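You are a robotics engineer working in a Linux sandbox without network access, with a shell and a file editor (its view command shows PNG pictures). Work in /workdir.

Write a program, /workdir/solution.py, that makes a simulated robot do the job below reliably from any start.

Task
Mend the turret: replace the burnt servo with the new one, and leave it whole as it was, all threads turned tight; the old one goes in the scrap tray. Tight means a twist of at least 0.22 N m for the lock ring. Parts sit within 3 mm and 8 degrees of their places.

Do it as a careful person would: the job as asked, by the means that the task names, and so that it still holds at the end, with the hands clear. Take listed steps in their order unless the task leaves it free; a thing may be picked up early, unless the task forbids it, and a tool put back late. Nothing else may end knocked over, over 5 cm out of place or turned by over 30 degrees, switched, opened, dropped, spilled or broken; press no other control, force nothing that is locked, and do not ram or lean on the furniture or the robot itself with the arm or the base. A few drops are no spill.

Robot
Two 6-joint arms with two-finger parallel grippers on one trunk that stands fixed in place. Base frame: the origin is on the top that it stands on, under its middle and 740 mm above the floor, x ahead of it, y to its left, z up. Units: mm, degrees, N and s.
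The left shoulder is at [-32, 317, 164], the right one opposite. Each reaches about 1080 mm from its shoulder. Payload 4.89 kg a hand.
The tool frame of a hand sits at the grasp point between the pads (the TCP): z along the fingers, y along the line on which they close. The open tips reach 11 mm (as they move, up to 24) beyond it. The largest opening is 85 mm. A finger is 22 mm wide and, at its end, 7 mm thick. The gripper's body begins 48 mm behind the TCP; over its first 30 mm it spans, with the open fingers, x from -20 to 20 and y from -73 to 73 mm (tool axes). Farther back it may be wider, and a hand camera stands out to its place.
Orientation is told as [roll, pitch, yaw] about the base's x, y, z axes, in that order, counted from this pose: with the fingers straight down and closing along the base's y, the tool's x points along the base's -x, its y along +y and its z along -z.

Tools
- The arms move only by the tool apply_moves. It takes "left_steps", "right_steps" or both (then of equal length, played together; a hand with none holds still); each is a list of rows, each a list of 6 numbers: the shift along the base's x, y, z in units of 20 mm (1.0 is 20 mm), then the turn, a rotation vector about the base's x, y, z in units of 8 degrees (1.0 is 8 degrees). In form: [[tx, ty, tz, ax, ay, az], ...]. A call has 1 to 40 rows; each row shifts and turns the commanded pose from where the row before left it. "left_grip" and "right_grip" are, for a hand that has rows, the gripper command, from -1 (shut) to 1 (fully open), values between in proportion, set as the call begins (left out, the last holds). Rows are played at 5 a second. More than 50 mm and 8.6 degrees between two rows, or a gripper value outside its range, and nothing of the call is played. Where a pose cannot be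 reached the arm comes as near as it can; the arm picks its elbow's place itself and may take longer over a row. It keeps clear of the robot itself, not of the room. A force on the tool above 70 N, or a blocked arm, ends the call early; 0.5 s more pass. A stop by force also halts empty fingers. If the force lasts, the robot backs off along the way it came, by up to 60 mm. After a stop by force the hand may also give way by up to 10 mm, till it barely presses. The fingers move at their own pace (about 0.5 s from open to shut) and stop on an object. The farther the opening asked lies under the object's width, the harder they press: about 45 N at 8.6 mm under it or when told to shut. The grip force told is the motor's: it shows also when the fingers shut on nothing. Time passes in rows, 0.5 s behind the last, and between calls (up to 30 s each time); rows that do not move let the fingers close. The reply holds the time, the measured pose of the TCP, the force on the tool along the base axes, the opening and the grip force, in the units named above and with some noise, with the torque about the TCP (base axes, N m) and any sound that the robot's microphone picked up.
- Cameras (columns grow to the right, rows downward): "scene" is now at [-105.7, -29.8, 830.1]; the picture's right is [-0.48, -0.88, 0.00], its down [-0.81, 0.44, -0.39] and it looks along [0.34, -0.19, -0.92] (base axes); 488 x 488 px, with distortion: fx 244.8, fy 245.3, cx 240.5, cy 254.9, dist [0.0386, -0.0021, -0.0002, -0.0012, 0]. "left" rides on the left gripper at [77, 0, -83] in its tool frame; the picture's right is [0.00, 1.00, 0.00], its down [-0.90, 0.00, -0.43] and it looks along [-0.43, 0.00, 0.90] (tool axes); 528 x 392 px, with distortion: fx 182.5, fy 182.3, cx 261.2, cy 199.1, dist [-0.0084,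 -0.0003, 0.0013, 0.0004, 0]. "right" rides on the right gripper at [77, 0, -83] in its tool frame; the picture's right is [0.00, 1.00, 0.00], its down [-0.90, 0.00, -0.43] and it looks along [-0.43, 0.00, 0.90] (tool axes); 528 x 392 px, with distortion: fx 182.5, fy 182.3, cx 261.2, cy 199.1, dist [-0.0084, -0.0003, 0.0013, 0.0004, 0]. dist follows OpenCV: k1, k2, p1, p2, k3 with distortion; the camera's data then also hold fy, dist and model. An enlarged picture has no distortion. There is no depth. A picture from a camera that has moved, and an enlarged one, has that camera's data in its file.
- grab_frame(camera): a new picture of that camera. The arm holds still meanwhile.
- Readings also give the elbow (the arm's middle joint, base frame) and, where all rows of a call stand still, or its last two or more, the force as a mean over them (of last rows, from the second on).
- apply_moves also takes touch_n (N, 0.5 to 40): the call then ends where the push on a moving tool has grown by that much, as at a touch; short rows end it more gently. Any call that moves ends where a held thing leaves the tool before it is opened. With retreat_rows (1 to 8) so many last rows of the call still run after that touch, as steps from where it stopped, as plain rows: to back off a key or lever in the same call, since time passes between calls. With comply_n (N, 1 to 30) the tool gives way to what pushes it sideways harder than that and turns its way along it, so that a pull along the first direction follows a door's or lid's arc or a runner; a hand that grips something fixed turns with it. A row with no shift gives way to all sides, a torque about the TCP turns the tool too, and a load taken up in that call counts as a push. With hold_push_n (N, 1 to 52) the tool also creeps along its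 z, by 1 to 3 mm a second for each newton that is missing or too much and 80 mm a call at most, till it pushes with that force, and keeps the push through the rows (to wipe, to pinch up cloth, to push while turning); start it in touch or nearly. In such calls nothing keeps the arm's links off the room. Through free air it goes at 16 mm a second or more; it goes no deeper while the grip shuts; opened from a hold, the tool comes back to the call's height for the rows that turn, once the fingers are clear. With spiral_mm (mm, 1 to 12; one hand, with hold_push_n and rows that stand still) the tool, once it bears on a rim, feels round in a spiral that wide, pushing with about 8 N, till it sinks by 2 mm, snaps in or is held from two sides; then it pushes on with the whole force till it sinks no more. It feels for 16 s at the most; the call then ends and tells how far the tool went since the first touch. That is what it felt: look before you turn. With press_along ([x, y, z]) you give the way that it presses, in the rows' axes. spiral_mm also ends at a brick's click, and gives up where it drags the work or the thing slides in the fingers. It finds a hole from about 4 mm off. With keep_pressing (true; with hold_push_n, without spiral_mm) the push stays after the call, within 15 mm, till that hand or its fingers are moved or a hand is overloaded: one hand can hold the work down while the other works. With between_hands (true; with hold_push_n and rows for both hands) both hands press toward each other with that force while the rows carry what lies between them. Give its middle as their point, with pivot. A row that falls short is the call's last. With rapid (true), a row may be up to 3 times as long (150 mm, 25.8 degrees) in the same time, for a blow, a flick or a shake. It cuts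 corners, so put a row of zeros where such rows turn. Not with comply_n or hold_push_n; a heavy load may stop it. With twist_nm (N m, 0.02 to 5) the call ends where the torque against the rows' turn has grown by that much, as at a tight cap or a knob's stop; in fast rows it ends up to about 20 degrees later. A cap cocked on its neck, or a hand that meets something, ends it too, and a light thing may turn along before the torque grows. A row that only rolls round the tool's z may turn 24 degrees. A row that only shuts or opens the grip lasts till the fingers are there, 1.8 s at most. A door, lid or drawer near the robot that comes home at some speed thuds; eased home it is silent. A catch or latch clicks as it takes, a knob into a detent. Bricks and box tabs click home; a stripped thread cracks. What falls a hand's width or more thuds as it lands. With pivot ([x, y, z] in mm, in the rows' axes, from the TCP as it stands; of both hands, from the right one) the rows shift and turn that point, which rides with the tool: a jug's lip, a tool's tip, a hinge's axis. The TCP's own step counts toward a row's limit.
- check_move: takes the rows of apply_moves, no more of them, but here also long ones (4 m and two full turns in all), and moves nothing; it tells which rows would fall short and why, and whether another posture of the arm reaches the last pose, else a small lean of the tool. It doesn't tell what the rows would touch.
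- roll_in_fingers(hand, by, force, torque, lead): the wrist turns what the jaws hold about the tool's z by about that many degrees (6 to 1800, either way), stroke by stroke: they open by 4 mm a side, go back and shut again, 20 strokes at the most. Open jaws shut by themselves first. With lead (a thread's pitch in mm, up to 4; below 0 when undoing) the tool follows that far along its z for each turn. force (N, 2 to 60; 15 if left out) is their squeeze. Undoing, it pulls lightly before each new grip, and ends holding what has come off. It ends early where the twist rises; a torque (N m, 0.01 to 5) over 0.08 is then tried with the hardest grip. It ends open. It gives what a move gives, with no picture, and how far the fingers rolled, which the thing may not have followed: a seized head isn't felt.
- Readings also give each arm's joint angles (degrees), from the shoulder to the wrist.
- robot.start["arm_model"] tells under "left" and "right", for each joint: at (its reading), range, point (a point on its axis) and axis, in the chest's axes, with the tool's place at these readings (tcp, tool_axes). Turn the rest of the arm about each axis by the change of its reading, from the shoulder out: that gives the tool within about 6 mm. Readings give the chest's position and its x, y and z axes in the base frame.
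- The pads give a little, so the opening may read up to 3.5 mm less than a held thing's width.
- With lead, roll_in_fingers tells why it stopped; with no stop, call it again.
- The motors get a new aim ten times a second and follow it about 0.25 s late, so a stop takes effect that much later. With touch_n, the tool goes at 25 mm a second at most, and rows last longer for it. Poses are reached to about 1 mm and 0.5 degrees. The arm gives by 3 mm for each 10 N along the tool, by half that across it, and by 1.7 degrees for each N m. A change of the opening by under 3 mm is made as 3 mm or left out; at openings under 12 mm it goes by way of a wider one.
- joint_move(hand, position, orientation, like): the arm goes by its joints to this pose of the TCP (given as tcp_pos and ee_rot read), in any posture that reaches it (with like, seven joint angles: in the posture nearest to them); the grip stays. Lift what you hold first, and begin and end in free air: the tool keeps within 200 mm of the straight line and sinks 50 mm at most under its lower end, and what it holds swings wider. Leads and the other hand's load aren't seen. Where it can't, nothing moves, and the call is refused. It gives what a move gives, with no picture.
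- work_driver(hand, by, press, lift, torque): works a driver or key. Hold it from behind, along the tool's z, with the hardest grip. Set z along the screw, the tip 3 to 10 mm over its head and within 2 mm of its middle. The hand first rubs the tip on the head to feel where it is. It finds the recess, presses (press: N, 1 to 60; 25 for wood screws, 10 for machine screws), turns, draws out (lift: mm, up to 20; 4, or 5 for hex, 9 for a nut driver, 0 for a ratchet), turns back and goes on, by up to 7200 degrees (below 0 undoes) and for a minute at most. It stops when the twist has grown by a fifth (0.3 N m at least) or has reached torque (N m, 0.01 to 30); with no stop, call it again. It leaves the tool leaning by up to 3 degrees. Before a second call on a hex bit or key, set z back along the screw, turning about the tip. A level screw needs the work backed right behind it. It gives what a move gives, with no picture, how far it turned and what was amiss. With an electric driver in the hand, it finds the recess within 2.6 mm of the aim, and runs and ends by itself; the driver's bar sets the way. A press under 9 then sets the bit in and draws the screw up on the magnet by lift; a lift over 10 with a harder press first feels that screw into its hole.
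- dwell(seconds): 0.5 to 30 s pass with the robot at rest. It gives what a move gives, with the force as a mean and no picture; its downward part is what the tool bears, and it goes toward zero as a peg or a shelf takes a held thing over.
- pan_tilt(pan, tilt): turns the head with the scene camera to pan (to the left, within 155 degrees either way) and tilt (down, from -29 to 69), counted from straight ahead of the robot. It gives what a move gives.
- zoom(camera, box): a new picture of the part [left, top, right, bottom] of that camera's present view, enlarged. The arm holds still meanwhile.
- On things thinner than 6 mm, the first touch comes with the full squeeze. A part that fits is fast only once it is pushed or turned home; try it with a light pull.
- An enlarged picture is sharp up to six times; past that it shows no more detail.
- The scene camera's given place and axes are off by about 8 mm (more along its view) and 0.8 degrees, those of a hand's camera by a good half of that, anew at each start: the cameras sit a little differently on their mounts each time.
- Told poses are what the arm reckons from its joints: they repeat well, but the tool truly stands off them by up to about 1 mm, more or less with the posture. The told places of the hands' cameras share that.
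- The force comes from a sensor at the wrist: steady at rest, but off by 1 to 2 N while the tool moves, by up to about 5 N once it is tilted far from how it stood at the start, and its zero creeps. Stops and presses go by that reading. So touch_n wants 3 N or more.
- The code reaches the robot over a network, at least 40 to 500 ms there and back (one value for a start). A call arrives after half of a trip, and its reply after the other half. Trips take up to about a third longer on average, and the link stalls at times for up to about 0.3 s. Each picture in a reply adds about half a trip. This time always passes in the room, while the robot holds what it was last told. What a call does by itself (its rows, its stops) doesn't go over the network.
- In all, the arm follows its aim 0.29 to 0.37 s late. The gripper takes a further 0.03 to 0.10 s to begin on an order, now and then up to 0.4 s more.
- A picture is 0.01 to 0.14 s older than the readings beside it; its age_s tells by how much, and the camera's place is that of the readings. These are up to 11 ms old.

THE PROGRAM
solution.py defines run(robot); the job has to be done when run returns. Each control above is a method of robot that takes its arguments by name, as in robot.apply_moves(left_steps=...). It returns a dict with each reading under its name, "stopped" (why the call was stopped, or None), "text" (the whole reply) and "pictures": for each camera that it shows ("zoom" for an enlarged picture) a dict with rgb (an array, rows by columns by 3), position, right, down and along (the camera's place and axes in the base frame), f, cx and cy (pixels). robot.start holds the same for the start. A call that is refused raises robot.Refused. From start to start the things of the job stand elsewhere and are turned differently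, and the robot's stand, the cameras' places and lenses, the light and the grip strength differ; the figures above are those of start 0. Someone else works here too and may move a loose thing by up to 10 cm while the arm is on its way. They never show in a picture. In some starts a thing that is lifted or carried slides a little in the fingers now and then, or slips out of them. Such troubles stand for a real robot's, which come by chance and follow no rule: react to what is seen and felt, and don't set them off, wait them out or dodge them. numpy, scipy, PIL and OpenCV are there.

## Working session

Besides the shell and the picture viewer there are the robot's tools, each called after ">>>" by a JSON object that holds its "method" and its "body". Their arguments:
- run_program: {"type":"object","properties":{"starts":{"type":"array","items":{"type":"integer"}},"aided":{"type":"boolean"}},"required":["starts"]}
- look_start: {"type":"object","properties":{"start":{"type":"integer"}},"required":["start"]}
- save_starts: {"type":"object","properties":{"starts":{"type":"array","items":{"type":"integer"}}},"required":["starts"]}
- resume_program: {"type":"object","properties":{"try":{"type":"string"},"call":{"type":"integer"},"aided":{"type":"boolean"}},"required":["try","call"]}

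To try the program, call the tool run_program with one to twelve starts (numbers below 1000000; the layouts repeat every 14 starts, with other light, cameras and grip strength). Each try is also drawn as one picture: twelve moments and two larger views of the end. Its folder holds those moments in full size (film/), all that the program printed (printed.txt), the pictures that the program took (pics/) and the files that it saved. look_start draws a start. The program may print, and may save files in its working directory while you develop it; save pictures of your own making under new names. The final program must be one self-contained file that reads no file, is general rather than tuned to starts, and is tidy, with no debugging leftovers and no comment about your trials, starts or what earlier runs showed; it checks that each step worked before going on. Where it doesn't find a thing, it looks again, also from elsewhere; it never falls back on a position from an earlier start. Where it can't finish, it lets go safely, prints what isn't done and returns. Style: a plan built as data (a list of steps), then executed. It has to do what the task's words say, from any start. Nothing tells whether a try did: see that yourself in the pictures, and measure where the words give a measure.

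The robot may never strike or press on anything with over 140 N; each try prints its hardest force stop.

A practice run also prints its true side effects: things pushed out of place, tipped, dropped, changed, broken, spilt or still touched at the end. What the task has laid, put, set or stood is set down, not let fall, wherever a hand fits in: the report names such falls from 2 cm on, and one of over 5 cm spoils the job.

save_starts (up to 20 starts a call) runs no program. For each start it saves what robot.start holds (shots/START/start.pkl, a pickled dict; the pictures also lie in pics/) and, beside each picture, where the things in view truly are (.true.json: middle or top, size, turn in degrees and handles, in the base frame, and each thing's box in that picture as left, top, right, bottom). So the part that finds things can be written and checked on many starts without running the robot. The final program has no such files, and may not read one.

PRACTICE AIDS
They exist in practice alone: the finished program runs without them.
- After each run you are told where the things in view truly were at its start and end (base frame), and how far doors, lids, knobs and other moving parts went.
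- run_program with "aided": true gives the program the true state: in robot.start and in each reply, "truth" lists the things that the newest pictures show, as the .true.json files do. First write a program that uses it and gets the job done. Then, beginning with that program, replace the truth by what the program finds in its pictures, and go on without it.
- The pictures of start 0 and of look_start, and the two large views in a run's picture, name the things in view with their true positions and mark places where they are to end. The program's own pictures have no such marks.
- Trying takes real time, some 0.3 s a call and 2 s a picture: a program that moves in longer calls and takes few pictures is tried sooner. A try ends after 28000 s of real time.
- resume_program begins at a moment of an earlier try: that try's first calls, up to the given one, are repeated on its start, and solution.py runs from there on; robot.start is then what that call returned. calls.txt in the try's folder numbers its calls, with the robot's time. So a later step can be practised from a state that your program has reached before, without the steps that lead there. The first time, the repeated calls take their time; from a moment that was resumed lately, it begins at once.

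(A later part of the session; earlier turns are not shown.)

View /tmp/m.png

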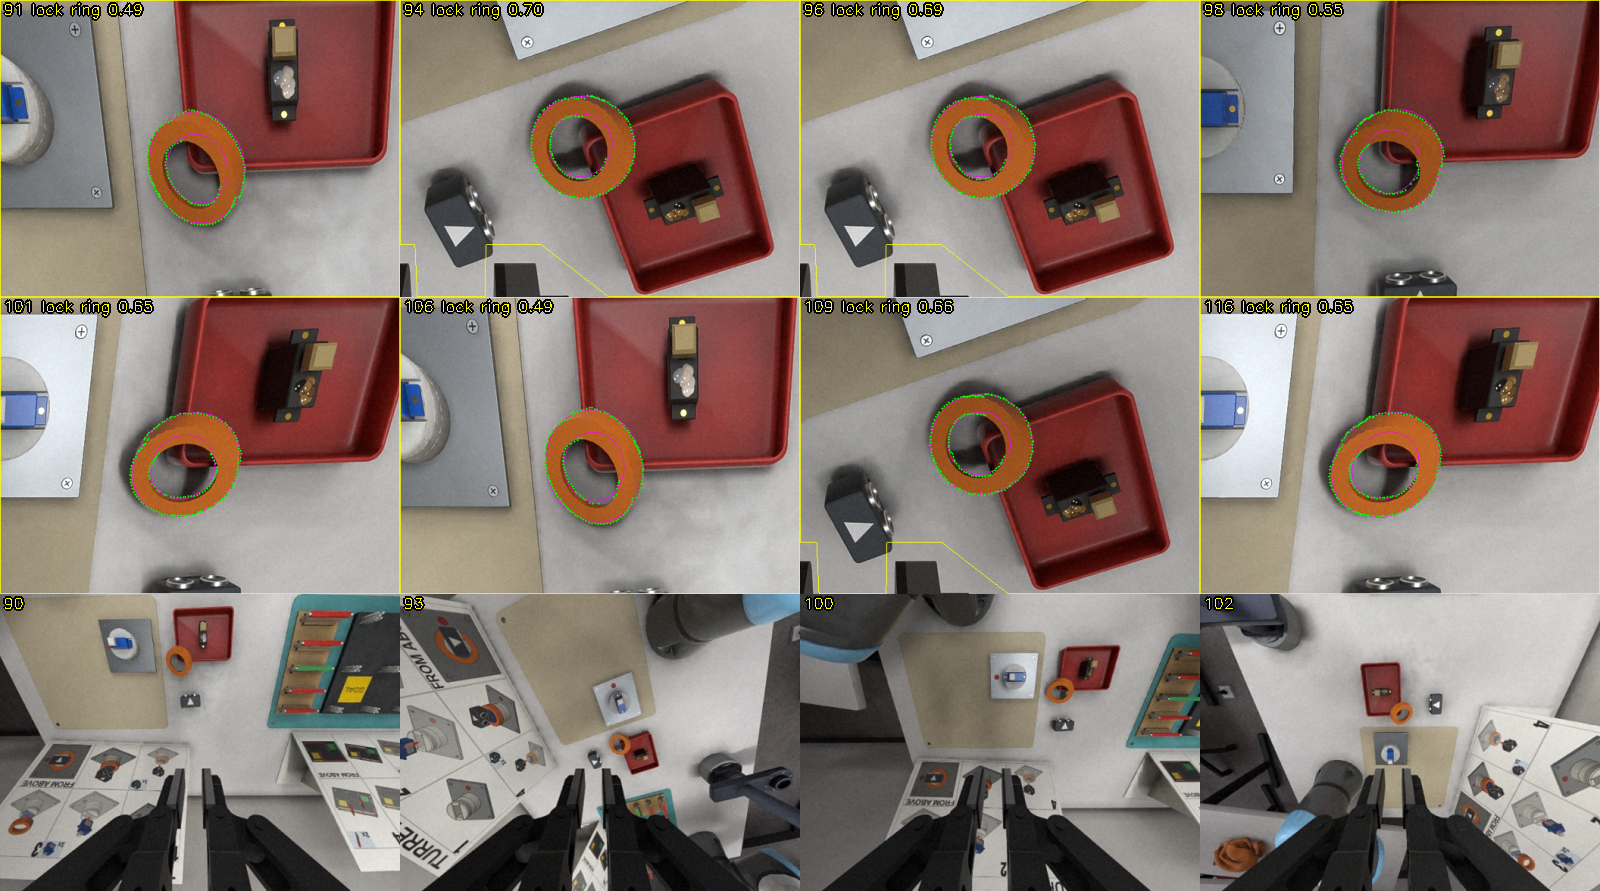

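```bash
cd /workdir && cat dev/build.sh && wc -l dev/src/*.py && cat dev/src/1_vision.py
```

```text
#!/bin/bash
cd /workdir; cat dev/src/1_vision.py dev/src/2_arm.py dev/src/3_job.py > dev/clean.py
cat dev/clean.py "$@" > solution.py; python -c "import ast;ast.parse(open('solution.py').read())"; python -m pyflakes dev/clean.py 2>/dev/null; wc dev/clean.py
  457 dev/src/1_vision.py
  176 dev/src/2_arm.py
  728 dev/src/3_job.py
 1361 total
"""Mends the turret: head off, lock ring off, burnt servo to the scrap tray, new servo in, ring and head on again.

The left arm does the work. Its hand camera finds each part by fitting a model of the part to the picture.
Lengths are in mm, angles in degrees, forces in N. A pose is a 4 x 4 matrix in the robot's base frame.
"""
import contextlib
import itertools
from collections import Counter, namedtuple

import cv2
import numpy as np
from scipy.spatial import ConvexHull
from scipy.spatial.transform import Rotation


class Setback(Exception):
    """Something did not go as meant; the step has to begin again with a fresh look."""


# ---------------------------------------------------------------- geometry

X, Y, Z = np.eye(3)
inv = np.linalg.inv
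norm = np.linalg.norm
HALF_TURN = np.diag([-1.0, -1.0, 1.0, 1.0])


def turn(axis, degrees):
    return Rotation.from_rotvec(np.asarray(axis, float) * degrees, degrees=True).as_matrix()


def frame(position=(0, 0, 0), rotation=np.eye(3)):
    pose = np.eye(4)
    pose[:3, :3], pose[:3, 3] = rotation, position
    return pose


def apply(pose, points):
    return points @ pose[:3, :3].T + pose[:3, 3]


def nudge(pose, step, pivot=np.zeros(3)):
    """The pose shifted by step[:3] and turned by step[3:] about a point of its own."""
    rotation = turn(step[3:], 1) @ pose[:3, :3]
    return frame(apply(pose, pivot) + step[:3] - rotation @ pivot, rotation)


def heading(vector):
    return np.degrees(np.arctan2(vector[1], vector[0]))


def toward(degrees):
    return turn(Z, degrees) @ X


def wrap(degrees):
    return (degrees + 180) % 360 - 180


def angle_between(first, second):
    return np.degrees(np.arccos(np.clip(first @ second, -1, 1)))


def sides(polygon):
    """Outward unit normals and offsets of the edges of a convex polygon."""
    normals = (np.roll(polygon, -1, 0) - polygon)[:, ::-1] * [1, -1]
    normals /= norm(normals, axis=1)[:, None] + 1e-9
    return normals, (polygon * normals).sum(1)


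def hull(points):
    return cv2.convexHull(points[:, :2].astype(np.float32), returnPoints=False)[:, 0]


def gap_to(corners, points):
    """Seen from above, about how far the points are outside the convex body with these corners."""
    ways = np.array([toward(angle)[:2] for angle in range(0, 360, 15)]).T
    return (points[..., :2] @ ways - (corners[:, :2] @ ways).max(0)).max(-1)


# ---------------------------------------------------------------- the parts

# A convex piece of a part. shade: 1 has the part's colour, 0 has not, 0.5 may look either way.
# face: the way in which the piece stands out from the part's body.
Solid = namedtuple("Solid", "points shade face", defaults=(1.0, np.zeros(3)))


def block(x, y, z, rounding=0.0):
    low, high = np.array([x, y, z], float).T
    signs = np.array(list(itertools.product((-1, 1), repeat=3)))
    corners = (low + high) / 2 + signs * ((high - low) / 2 - rounding)
    if not rounding:
        return corners
    ways = np.array(list(itertools.product((0, 1), repeat=3))[1:])
    return (corners[:, None] + rounding * signs[:, None] * ways / norm(ways, axis=1)[:, None]).reshape(-1, 3)


def drum(ends, y, z, radius):
    return np.array([[x, y, z] + turn(X, angle) @ Y * radius for x in ends for angle in range(0, 360, 18)])


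def tube(inner, outer, z):
    return [Solid(np.array([toward(angle) * radius + height * Z
                            for angle in (start - 0.2, start + 15.2) for radius in (inner, outer) for height in z]))
            for start in range(0, 360, 15)]


def servo_solids():
    cap = np.vstack([block((1.8, 14.2), (-6.2, 6.2), (34.6, 42)), block((3.8, 12.2), (-4.2, 4.2), (44, 44))])
    labels = [Solid(block((-13.2, 13.2), (8 * side, 8 * side), (2.6, 17.1)), 0.5, side * Y) for side in (-1, 1)]
    return [Solid(block((-16, 16), (-8, 8), (0, 31.4), 1)), Solid(block((-23, 23), (-7, 7), (19.5, 21.3))),
            Solid(block((2, 14), (-6, 6), (28.4, 37.6), 3)), Solid(cap, 0.0, Z)] + labels


def head_solids():
    solids = [Solid(block((-12.8, 12.8), (-24, 24), (6, 34), 2.6)), Solid(block((-12.8, 12.8), (-12.4, 12.4), (0, 7))),
              Solid(np.array([[-10.9, 0, 34], [5.9, 8.4, 34], [5.9, -8.4, 34]]), 0.0, Z)]
    for y in (-11, 11):
        solids += [Solid(drum((-12.8, -16.3), y, 20.5, 8.4), 0.5, -X), Solid(drum((-16.3,), y, 20.5, 8.4), 0.0, -X),
                   Solid(drum((-16.3,), y, 20.5, 6.8), 1.0, -X)]
    return solids


def tray_solids():
    def rim(x, y):
        foot, lip = np.array([53.0 * x, 38.0 * y, 0]), np.array([60.0 * x, 45.0 * y, 26])
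        return [corner - 5 * cut for corner in (foot, lip) for cut in (x * X, y * Y)]

    corners = [rim(1, 1), rim(-1, 1), rim(-1, -1), rim(1, -1)]
    walls = [Solid(np.array(corners[i - 1] + corners[i])) for i in range(4)]
    return [Solid(block((-53, 53), (-38, 38), (0, TRAY_FLOOR)))] + walls


def resting_ways(points, middle):
    """The directions in a body that can point up while it lies still on a flat top."""
    facets = ConvexHull(points).equations
    feet = middle - (facets @ [*middle, 1])[:, None] * facets[:, :3]
    steady = (feet @ facets[:, :3].T + facets[:, 3]).max(1) < 1e-6
    return np.unique(-facets[steady, :3].round(2), axis=0)


class Part:
    """A thing's shape in its own frame: upright, with the origin under its middle.

    ups are the directions that can point up, front is the side from which the camera judges it best,
    and neck is the height at which it is gripped when it stands.
    """

    def __init__(self, name, colour, solids, ups=None, front=X, neck=None):
        self.name, self.colour, self.solids, self.front = name, colour, solids, front
        self.points = np.vstack([solid.points for solid in solids])
        self.middle = self.points[:, 2].max() / 2 * Z
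        self.ups = ups or resting_ways(self.points, self.middle)
        self.size = norm(np.ptp(self.points, axis=0))
        self.neck = self.middle if neck is None else neck * Z

    def centre(self, pose):
        return apply(pose, self.middle)

    def bottom(self, pose):
        return apply(pose, self.points)[:, 2].min()

    def rests(self, place, level):
        """The ways in which the part can lie at a place, on something at that level. On its seat it is upright."""
        for up in [Z] if abs(level - SEAT_LEVEL.get(self, np.inf)) < 1 else self.ups:
            lying = Rotation.align_vectors([Z], [up])[0].as_matrix()
            for yaw in [0] if self is RING and up[2] else range(0, 360, 15):
                pose = frame(rotation=turn(Z, yaw) @ lying)
                yield frame([*(place - self.centre(pose))[:2], level - self.bottom(pose)]) @ pose


MAT_LEVEL, TRAY_FLOOR, PLATE_TOP, BOSS_TOP = 2.0, 4.0, 7.0, 46.0
SCORCH = Solid(block((-12, 0), (-5, 5), (31.4, 33)), 0.3, Z)
HEAD = Part("scanner head", "dark", head_solids(), front=-X)
RING = Part("lock ring", "orange", tube(18.9, 29.2, (10, 14)) + tube(26, 29.2, (0, 10)), ups=(Z, -Z, X))
NEW = Part("new servo", "blue", servo_solids(), neck=33.0)
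BURNT = Part("burnt servo", "dark", servo_solids() + [SCORCH], neck=33.0)
TRAY = Part("scrap tray", "red", tray_solids(), ups=(Z,))
MOUNT = Part("turret mount", None, [Solid(block((-48, 48), (-48, 48), (0, PLATE_TOP)))] + tube(20, 25, (0, BOSS_TOP)))
SEAT_LEVEL = {HEAD: 58.0, RING: 35.1, NEW: 22.5, BURNT: 22.5}
SHAFT_OFFSET, THREAD_PITCH, THREAD_LENGTH = 8.0, 2.5, 7.5
CAMERA_BODY = block((55, 100), (-25, 25), (-105, -65))


def fingertip(opening):
    """How far the tips reach beyond the TCP."""
    return np.interp(opening, [16, 48, 59, 70, 85], [24.4, 21.4, 19.2, 16.4, 11])


def gripper_solids(opening):
    """The gripper with a small margin, in the tool frame."""
    half, tip = opening / 2, fingertip(opening)
    finger = np.vstack([block((-12, 12), (half - 1, half + 8), (tip + 1, tip + 1)),
                        block((-12.5, 12.5), (half - 1, half + 17), (tip - 14, tip - 40))])
    links = np.vstack([block((-15, 15), (half + 2, half + 21), (tip - 33, tip - 40)),
                       block((-21, 21), (5, half + 36), (-48, -70))])
    return ([Solid(points * [1, side, 1]) for points in (finger, links) for side in (1, -1)]
            + [Solid(block((-21, 21), (-40, 40), (-48, -78)))])


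# ---------------------------------------------------------------- pictures

class View:
    """One picture of the hand camera. Its methods take poses and points in the camera's frame."""

    def __init__(self, picture, mounting, tool, opening):
        self.rgb, self.tints = picture["rgb"], {}
        self.tool, self.pose = tool, tool @ mounting
        self.focal = np.array([picture["f"], picture.get("fy", picture["f"])])
        self.centre = np.array([picture["cx"], picture["cy"]])
        self.distortion = picture.get("dist", np.zeros(5))
        self.clear = 1 - self.draw(gripper_solids(opening), inv(mounting))

    def project(self, points):
        x, y = (points[..., :2] / np.maximum(points[..., 2:], 1)).T
        k1, k2, p1, p2 = self.distortion[:4]
        r2 = np.minimum(x * x + y * y, 6)
        radial = 1 + k1 * r2 + k2 * r2 * r2
        bent = [x * radial + 2 * p1 * x * y + p2 * (r2 + 2 * x * x), y * radial + p1 * (r2 + 2 * y * y) + 2 * p2 * x * y]
        return np.array(bent).T * self.focal + self.centre

    def tint(self, colour):
        """How much each pixel has of a colour, from 0 to 1."""
        if colour not in self.tints:
            r, g, b = cv2.split(cv2.GaussianBlur(self.rgb.astype(np.float32), (0, 0), 0.8) + 4)
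            bright = np.maximum(np.maximum(r, g), b)
            red = ((r - g) / (r + g) - abs(g - b) / (g + b)) / 0.4
            value = {"red": red,
                     "blue": (b - r) / (b + r) / 0.6,
                     "orange": np.minimum((g - b) / (g + b), (r - g) / (r + g)) / 0.3,
                     "dark": np.log(np.percentile(bright, 80) / bright) / 1.5 * np.clip(1.4 - 2 * red, 0, 1)}[colour]
            self.tints[colour] = np.clip(value, 0, 1).astype(np.float32)
        return self.tints[colour]

    def outlines(self, solids, pose):
        """Each solid's outline, as model points and as pixels, from the back to the front."""
        eye = inv(pose)[:3, 3]
        order = [(i + 1) * np.sign(eye @ solid.face - (solid.points @ solid.face).min())
                 for i, solid in enumerate(solids)]
        for solid in (solids[i] for i in np.argsort(order, kind="stable")):
            pixels = self.project(apply(pose, solid.points))
            corners = hull(pixels)
            if len(corners) > 2:
                yield solid.points[corners], pixels[corners], solid.shade

    def draw(self, solids, pose):
        image = np.zeros(self.rgb.shape[:2], np.float32)
        for _, pixels, shade in self.outlines(solids, pose):
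            cv2.fillConvexPoly(image, np.round(pixels * 16).astype(np.int32), shade, shift=4)
        return image

    def contour(self, part, pose):
        """Model points where the part's colour begins, and the picture's direction into that colour."""
        outlines = list(self.outlines(part.solids, pose))
        points, normals = [np.zeros((0, 3))], [np.zeros((0, 2))]
        for corners, pixels, _ in outlines:
            lengths = norm(np.roll(pixels, -1, 0) - pixels, axis=1)
            ends = np.cumsum(lengths)
            stations = np.arange(2, min(ends[-1], 3000), 4.0)
            edge = np.searchsorted(ends, stations)
            left = ((ends[edge] - stations) / lengths[edge])[:, None]
            points.append(corners[edge] * left + np.roll(corners, -1, 0)[edge] * (1 - left))
            normals.append(sides(pixels)[0][edge])
        points, normals = np.vstack(points), np.vstack(normals)
        probes = self.project(apply(pose, points)) + 0.3 * np.array([normals, -normals])
        shades = np.zeros(probes.shape[:2])
        for _, pixels, shade in outlines:
            outward, offsets = sides(pixels)
            shades[(probes @ outward.T <= offsets).all(2)] = shade
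        step = shades[0] - shades[1]
        return points[abs(step) > 0.9], (normals * step[:, None])[abs(step) > 0.9]

    def match(self, part, pose, reach):
        """Pairs contour points with the picture's edges within reach; also counts the points that no finger hides."""
        points, normals = self.contour(part, pose)
        if not len(points):
            return points, normals, np.zeros(0), 0
        pixels = self.project(apply(pose, points))
        offsets = np.arange(-reach - 1.5, reach + 1.6, 0.5)
        lines = (pixels[:, None] + offsets[:, None] * normals[:, None]).astype(np.float32)
        tint = cv2.remap(self.tint(part.colour), lines, None, cv2.INTER_LINEAR, borderMode=cv2.BORDER_REPLICATE)
        clear = cv2.remap(self.clear, lines, None, cv2.INTER_NEAREST)
        clear, offsets = clear[:, 4:] * clear[:, :-4], offsets[2:-2]
        rise = (tint[:, 4:] - tint[:, :-4]) * clear
        best = (rise * np.exp(-(offsets / reach) ** 2 / 2))[:, 1:-1].argmax(1) + 1
        before, peak, after = (rise[np.arange(len(best)), best + k] for k in (-1, 0, 1))
        shift = offsets[best] + 0.25 * np.clip((before - after) / np.minimum(before - 2 * peak + after, -1e-6), -2, 2)
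        in_sight = clear[:, len(offsets) // 2] > 0
        found = in_sight & (peak > 0.08)
        outside = ((pixels < 0) | (pixels > self.clear.shape[::-1])).any(1)
        count = max((in_sight | outside).sum(), 0.5 * len(points))
        return points[found], normals[found], ((pixels * normals).sum(1) + shift)[found], count

    def likeness(self, part, poses, reach):
        """For each pose: how like the picture the part looks, and the shift in pixels at which it does."""
        shrink, pad = 2, reach // 2 + 8
        height, width = np.array(self.clear.shape) // shrink

        def small(image):
            return np.pad(cv2.resize(image[:height * shrink, :width * shrink], (width, height),
                                     interpolation=cv2.INTER_AREA), pad)

        def crisp(image):
            """Edges count for more than soft shadows do."""
            return cv2.GaussianBlur(image, (0, 0), 1) - 0.85 * cv2.GaussianBlur(image, (0, 0), 5)

        tint = self.tint(part.colour)
        image = crisp(small(np.where(self.clear > 0, tint, np.median(tint)).astype(np.float32)))
        image[::2, ::2] += 0.03  # a fine texture, so that a blank region is like nothing
        for pose in poses:
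            drawn = small(self.draw(part.solids, pose))
            x, y, w, h = cv2.boundingRect((drawn > 0).astype(np.uint8))
            if min(w, h) < 4:
                yield 0.0, np.zeros(2)
                continue
            scores = cv2.matchTemplate(image[y - pad:y + h + pad, x - pad:x + w + pad],
                                       crisp(drawn[y - 8:y + h + 8, x - 8:x + w + 8]), cv2.TM_CCOEFF_NORMED)
            _, score, _, corner = cv2.minMaxLoc(scores)
            yield score, shrink * (np.array(corner) - (pad - 8.0))

    def from_above(self, image, grid):
        """The image sampled at a grid of points of the base frame; 0 where they are out of sight."""
        pixels = self.project(apply(inv(self.pose), grid)).astype(np.float32)
        return cv2.remap(image, pixels, None, cv2.INTER_LINEAR)


# ---------------------------------------------------------------- fitting models to pictures

Fit = namedtuple("Fit", "pose quality")
GOOD_FIT = 0.6
ON_A_LEVEL = (20, 20, 1.5, 0, 0, 20)
UPRIGHT = (20, 20, 20, 0, 0, 20)
ANYHOW = (20, 20, 20, 20, 20, 20)


def solve(sightings, spread, first=None, reaches=(12, 8, 4, 3, 2)):
    """Finds the unknowns x that lay the parts' contours on the pictures' edges.

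    A sighting is (view, part, function from x to the part's pose in that camera's frame). spread tells how far
    each unknown may well be from 0. Returns x and the share of the contours that lies on an edge.
    """
    x, free = np.zeros(len(spread)), np.flatnonzero(spread)
    prior = np.diag(1 / np.array(spread, float)[free] ** 2)
    for reach in reaches:
        poses = first or [place(x) for _, _, place in sightings]
        matches = [view.match(part, pose, reach) for (view, part, _), pose in zip(sightings, poses)]

        def misses(unknowns):
            return np.concatenate([(view.project(apply(place(unknowns), points)) * normals).sum(1) - edges
                                   for (view, _, place), (points, normals, edges, _) in zip(sightings, matches)])

        miss = misses(x)
        slopes = np.array([(misses(x + step) - miss) / 0.01 for step in 0.01 * np.eye(len(x))[free]])
        for _ in range(6):
            tolerance = max(reach / 3, np.median(abs(miss))) if first and len(miss) else reach / 3
            weighted = slopes * 0.2 / (1 + (miss / tolerance) ** 2)
            x[free] -= np.linalg.solve(weighted @ slopes.T + prior, weighted @ miss + prior @ x[free])
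            miss = misses(x)
        first = None
    return x, (abs(miss) < 1.5).sum() / max(1, sum(match[3] for match in matches))


def refine(views, part, pose, spread, slack=0.0):
    """The best pose near the given one. slack is how far each camera may well stand beside its told place."""
    def in_camera(index):
        into = inv(views[index].pose)
        return lambda x: frame([*x[6:].reshape(-1, 2)[index], 0]) @ into @ nudge(pose, x[:6], part.middle)

    sightings = [(view, part, in_camera(index)) for index, view in enumerate(views)]
    x, quality = solve(sightings, [*spread] + [slack] * 2 * len(views))
    return Fit(nudge(pose, x[:6], part.middle), quality)


def likely_poses(view, part, guesses, reach=80):
    """The guesses that look most like the picture, each shifted by up to reach pixels to where it does."""
    into, tried = inv(view.pose), Counter()
    ranked = sorted(zip(view.likeness(part, [into @ pose for pose in guesses], reach), guesses),
                    key=lambda entry: -entry[0][0])
    for (likeness, shift), pose in ranked:
        way_of_lying = tuple(pose[2].round(1))
        tried[way_of_lying] += 1
        if tried[way_of_lying] <= 3 and likeness > max(0.2, 0.75 * ranked[0][0][0]):
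            centre = part.centre(pose)
            ray = view.pose[:3, :3] @ [*((view.project(apply(into, centre)) + shift - view.centre) / view.focal), 1]
            yield frame(view.pose[:3, 3] + ray * (centre[2] - view.pose[2, 3]) / ray[2] - centre) @ pose


def recognise(views, part, guesses, spread, reach=80):
    """The best fit to all the views that can be had from the guesses."""
    best, best_score = Fit(guesses[0], 0.0), 0.0
    for pose in (pose for view in views for pose in likely_poses(view, part, guesses, reach)):
        fit = refine(views, part, pose, spread, slack=0.3 * (len(views) - 1))
        likeness = np.mean([next(view.likeness(part, [inv(view.pose) @ fit.pose], 8))[0] for view in views])
        if likeness > 0.4 and fit.quality * likeness ** 2 > best_score:
            best, best_score = fit, fit.quality * likeness ** 2
    return best


def calibrate(views, mounting, head):
    """Finds the camera's true mounting, and with it the head and the ring, from views all round the turret."""
    seen = [recognise([view], HEAD, [head], UPRIGHT, 60) for view in views]
    if min(fit.quality for fit in seen) < 0.4:
        raise Setback("the head does not show clearly on the turret")

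    def sightings(part, pose, unknowns):
        return [(view, part, lambda x, tool=view.tool: inv(tool @ nudge(mounting, x[:6])) @ nudge(pose, x[unknowns]))
                for view in views]

    of_head, of_ring = slice(6, 12), slice(12, 18)
    spread = [4, 4, 4, 0.5, 0.5, 0.5] + [20, 20, 0, 0, 0, 20] + [5, 5, 0, 0, 0, 0]
    x, quality = solve(sightings(HEAD, head, of_head), spread,
                       [inv(view.pose) @ fit.pose for view, fit in zip(views, seen)], (3, 5, 3))
    for view in views:
        view.pose = view.tool @ nudge(mounting, x[:6])
    head = nudge(head, x[of_head])
    rings = [frame([*apply(head, SHAFT_OFFSET * way)[:2], SEAT_LEVEL[RING]]) for way in (X, Y, -X, -Y)]
    ring = max((refine(views, RING, pose, (1, 1, 0, 0, 0, 0)) for pose in rings), key=lambda fit: fit.quality)
    if quality < GOOD_FIT or ring.quality < 0.25:
        raise Setback("the turret does not look as it should")
    poses = [inv(view.pose) @ pose for pose in (head, ring.pose) for view in views]
    x, _ = solve(sightings(HEAD, head, of_head) + sightings(RING, ring.pose, of_ring), spread, poses, (4, 4, 3, 2, 2))
    return nudge(mounting, x[:6]), nudge(head, x[of_head]), nudge(ring.pose, x[of_ring])


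CELL = 4.0


def table_grid(middle, level):
    x, y = np.meshgrid(*[np.arange(-400, 401, CELL)] * 2, indexing="ij")
    return np.dstack([middle[0] + x, middle[1] + y, np.full(x.shape, level)])


def patches(view, part, middle, level):
    """Places at that level where the picture has a patch of the part's colour and size, the clearest first."""
    grid = table_grid(middle, level)
    clear = view.from_above(view.clear, grid)
    tint = view.from_above(np.clip(2 * view.tint(part.colour) - 0.8, 0, 1), grid) * clear
    sigma = part.size / 4.5 / CELL
    response = cv2.GaussianBlur(tint, (0, 0), sigma) - cv2.GaussianBlur(tint, (0, 0), 2.5 * sigma)
    peaks = (response == cv2.dilate(response, np.ones((11, 11)))) & (response > 0.04)
    return list(grid[peaks][np.argsort(-response[peaks])])


def open_ground(view, middle):
    """A grid on the table and, for each of its points, the distance to anything that is not plain table or mat."""
    grid = table_grid(middle, 0.0)
    image = cv2.GaussianBlur(np.log(view.from_above(view.rgb.astype(np.float32), grid) + 10), (0, 0), 1)
    contrast = cv2.morphologyEx(image, cv2.MORPH_GRADIENT, np.ones((3, 3))).max(2)
    plain = (contrast < 0.09) & (view.from_above(view.clear, grid) > 0.9)
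    return grid, CELL * cv2.distanceTransform(np.pad(plain, 1).astype(np.uint8), cv2.DIST_L2, 5)[1:-1, 1:-1]


def share_along(mask, yaw, near, far):
    """For each point of a table grid, the share of a hand-wide lane through it that the mask covers."""
    ends = [tuple(70 + (end * toward(yaw)[1::-1] / CELL).astype(int)) for end in (near, far)]
    lane = cv2.line(np.zeros((141, 141)), *ends, 1, 30)
    return cv2.filter2D(mask.astype(float), -1, lane / lane.sum())
```

```bash
cd /workdir && cat dev/src/2_arm.py
```

```text
# ---------------------------------------------------------------- an arm

HAND_DOWN = np.diag([-1.0, 1.0, -1.0])
STILL = [0.0] * 6
WIDEST, WRIST_LIMIT = 85.0, 162.0


def tool_pose(position, yaw, tilt=0.0, roll=0.0):
    """tilt is about the line on which the fingers close; below 0 it lowers the camera's side."""
    return frame(position, Rotation.from_euler("xyz", [roll, tilt, yaw], degrees=True).as_matrix() @ HAND_DOWN)


def tool_angles(tool):
    """yaw, tilt and roll of a tool pose."""
    return Rotation.from_matrix(tool[:3, :3] @ HAND_DOWN).as_euler("xyz", degrees=True)[::-1]


def at_height(pose, height):
    return frame((height - pose[2, 3]) * Z) @ pose


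def rows_through(poses):
    return [[*(after[:3, 3] - before[:3, 3]) / 20,
             *Rotation.from_matrix(after[:3, :3] @ before[:3, :3].T).as_rotvec(degrees=True) / 8]
            for before, after in zip(poses, poses[1:])]


class Arm:
    def __init__(self, robot, side):
        self.robot, self.side, self.reading = robot, side, dict(robot.start)
        self.base = (np.array(robot.start["arm_model"][side]["point"][0]) + robot.start["chest position"]) * [1, 1, 0]
        self.is_shut, self.held_width, self.unloaded = False, None, np.zeros(2)
        self.blocked = []  # tool poses on the way to which the arm met something

    def read(self, name):
        return np.array(self.reading[f"{self.side}_{name}"], float)

    @property
    def pose(self):
        return tool_pose(self.read("tcp_pos"), *self.read("ee_rot")[::-1])

    @property
    def opening(self):
        return float(self.read("grip_width"))

    @property
    def wrist(self):
        return self.read("joint angles")[-1]

    @property
    def pull(self):
        """The force with which the load hangs on the tool."""
        return self.unloaded[0] - self.read("wrist_force")[2]

    @property
    def twist(self):
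        """The torque with which the load resists a clockwise turn."""
        return self.read("wrist_torque")[2] - self.unloaded[1]

    def tare(self):
        self.play([STILL] * 2)
        self.unloaded = np.array([self.read("wrist_force")[2], self.read("wrist_torque")[2]])

    def swing_to(self, position):
        return wrap(heading(position - self.base) - heading(self.read("tcp_pos") - self.base))

    def wrist_at(self, tool):
        """About where the last joint will stand at a tool pose."""
        return wrap(self.wrist + tool_angles(tool)[0] - tool_angles(self.pose)[0] - self.swing_to(tool[:3, 3]))

    def yaw_for(self, position, wrist):
        return tool_angles(self.pose)[0] + wrist - self.wrist + self.swing_to(position)

    def forearm_end(self, positions, yaw, tilt):
        """Seen from above, about where the forearm ends while the TCP is at these positions."""
        wrist = positions + 242 * np.sin(np.radians(tilt)) * toward(yaw) - self.base
        return self.base + wrist + 195 * wrist @ turn(Z, 118).T / norm(wrist, axis=-1, keepdims=True)

    def way_to(self, tool, pace):
        """Poses along a straight line, at most pace apart, turning the way that the wrist allows."""
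        start, angles = self.read("tcp_pos"), tool_angles(self.pose)
        shift, change = tool[:3, 3] - start, tool_angles(tool) - angles
        change[0] = self.yaw_for(tool[:3, 3], self.wrist_at(tool)) - angles[0]
        count = int(max(norm(shift) / pace, abs(change).sum() / 8)) + 1
        return [tool_pose(start + share * shift, *(angles + share * change)) for share in np.linspace(0, 1, count + 1)]

    def reaches(self, *tools):
        if max(abs(self.wrist_at(tool)) for tool in tools) > WRIST_LIMIT:
            return False
        way = self.way_to(at_height(tools[0], max(tools[0][2, 3], self.pose[2, 3])), 40)
        rows = rows_through([way[0], way[len(way) // 2], way[-1], *tools])
        return "fall short" not in self.robot.check_move(**{f"{self.side}_steps": rows})["text"]

    def play(self, rows, opening=None, **options):
        """Plays rows, and tells whether a force or a twist ended them. A load that is gone is a setback."""
        if opening is not None:
            options[f"{self.side}_grip"], self.is_shut = min(opening, WIDEST) / WIDEST * 2 - 1, opening == 0
        for first in range(0, len(rows), 40):
            self.reading.update(self.robot.apply_moves(**{f"{self.side}_steps": rows[first:first + 40]}, **options))
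            if self.reading["stopped"]:
                break
        stopped = self.reading["stopped"] or ""
        if "left the tool" in stopped:
            self.reading.update(self.robot.apply_moves(**{f"{self.side}_steps": [STILL] * 3}))
        if self.held_width and self.opening < self.held_width - 6:
            self.held_width = None
            raise Setback("the part slipped out of the fingers")
        return bool(stopped) and "left the tool" not in stopped

    def head_for(self, tool, pace, opening=None):
        if self.play(rows_through(self.way_to(tool, pace)) + [STILL], opening):
            self.blocked.append(tool)
            raise Setback("the arm met something on its way")

    def move(self, tool, pace=30.0, within=2.0, opening=None):
        for _ in range(4):
            self.head_for(tool, pace, opening)
            miss = norm(self.pose[:3, 3] - tool[:3, 3]) + 30 * norm(self.pose[:3, :3] - tool[:3, :3])
            if miss < within:
                return
        if miss > max(5, within):
            raise Setback("a pose is out of reach")

    def rise_to(self, height, pace=20.0):
        """Straight up; where the arm is stretched too far for that, also towards its base."""
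        for inward in (0, 0, 40, 80):
            if self.pose[2, 3] > height - 3:
                return
            shift = inward * toward(heading(self.base - self.read("tcp_pos")))
            self.head_for(at_height(frame(shift) @ self.pose, height), pace)

    def travel(self, tool, pace=30.0, **options):
        """Up to the pose's height if need be, then across."""
        self.rise_to(tool[2, 3])
        self.move(tool, pace, **options)

    def feel(self, shift, force, pace=1.5):
        """Shifts slowly, and tells whether it met that force."""
        count = int(norm(shift) / pace) + 1
        return self.play([[*shift / count / 20, 0, 0, 0]] * count, touch_n=force)

    def sink_to(self, height, force, pace=1.5):
        return self.feel((height - self.pose[2, 3]) * Z, force, pace)

    def feel_round(self):
        """Presses lightly and feels round for the way in."""
        self.play([STILL] * 3, hold_push_n=10, spiral_mm=3)

    def spin(self, degrees, rise=0.0, pace=12.0, **options):
        """Turns the upright tool about its own axis."""
        count = int(abs(degrees) / pace) + 1
        return self.play([[0, 0, rise / count / 20, 0, 0, degrees / count / 8]] * count + [STILL] * 2, **options)

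    def open_to(self, opening):
        self.held_width = None
        self.play([STILL] * 3, opening)

    def close_on(self, width):
        self.play([STILL] * 4, 0.0)
        if abs(self.opening - width) > 4.5:
            raise Setback("the fingers did not close on the part as they should")
        self.held_width = self.opening

    def swing_back(self):
        """Swings round its base to behind the robot, stretching out so that its elbow leaves the table's side."""
        self.rise_to(295)
        start, yaw, joint = self.read("tcp_pos") - self.base, tool_angles(self.pose)[0], self.read("joint angles")[0]
        way = []
        for share in np.linspace(0, 1, 41):
            angle = share * (-164 - joint)
            radius = np.interp(share, [1 / 3, 1], [norm(start[:2]), 640])
            way.append(tool_pose(self.base + radius * toward(heading(start) + angle) + start[2] * Z, yaw + angle))
        if self.play(rows_through(way)) or self.read("joint angles")[0] > -140:
            raise Setback("the idle arm did not get out of the way")
```

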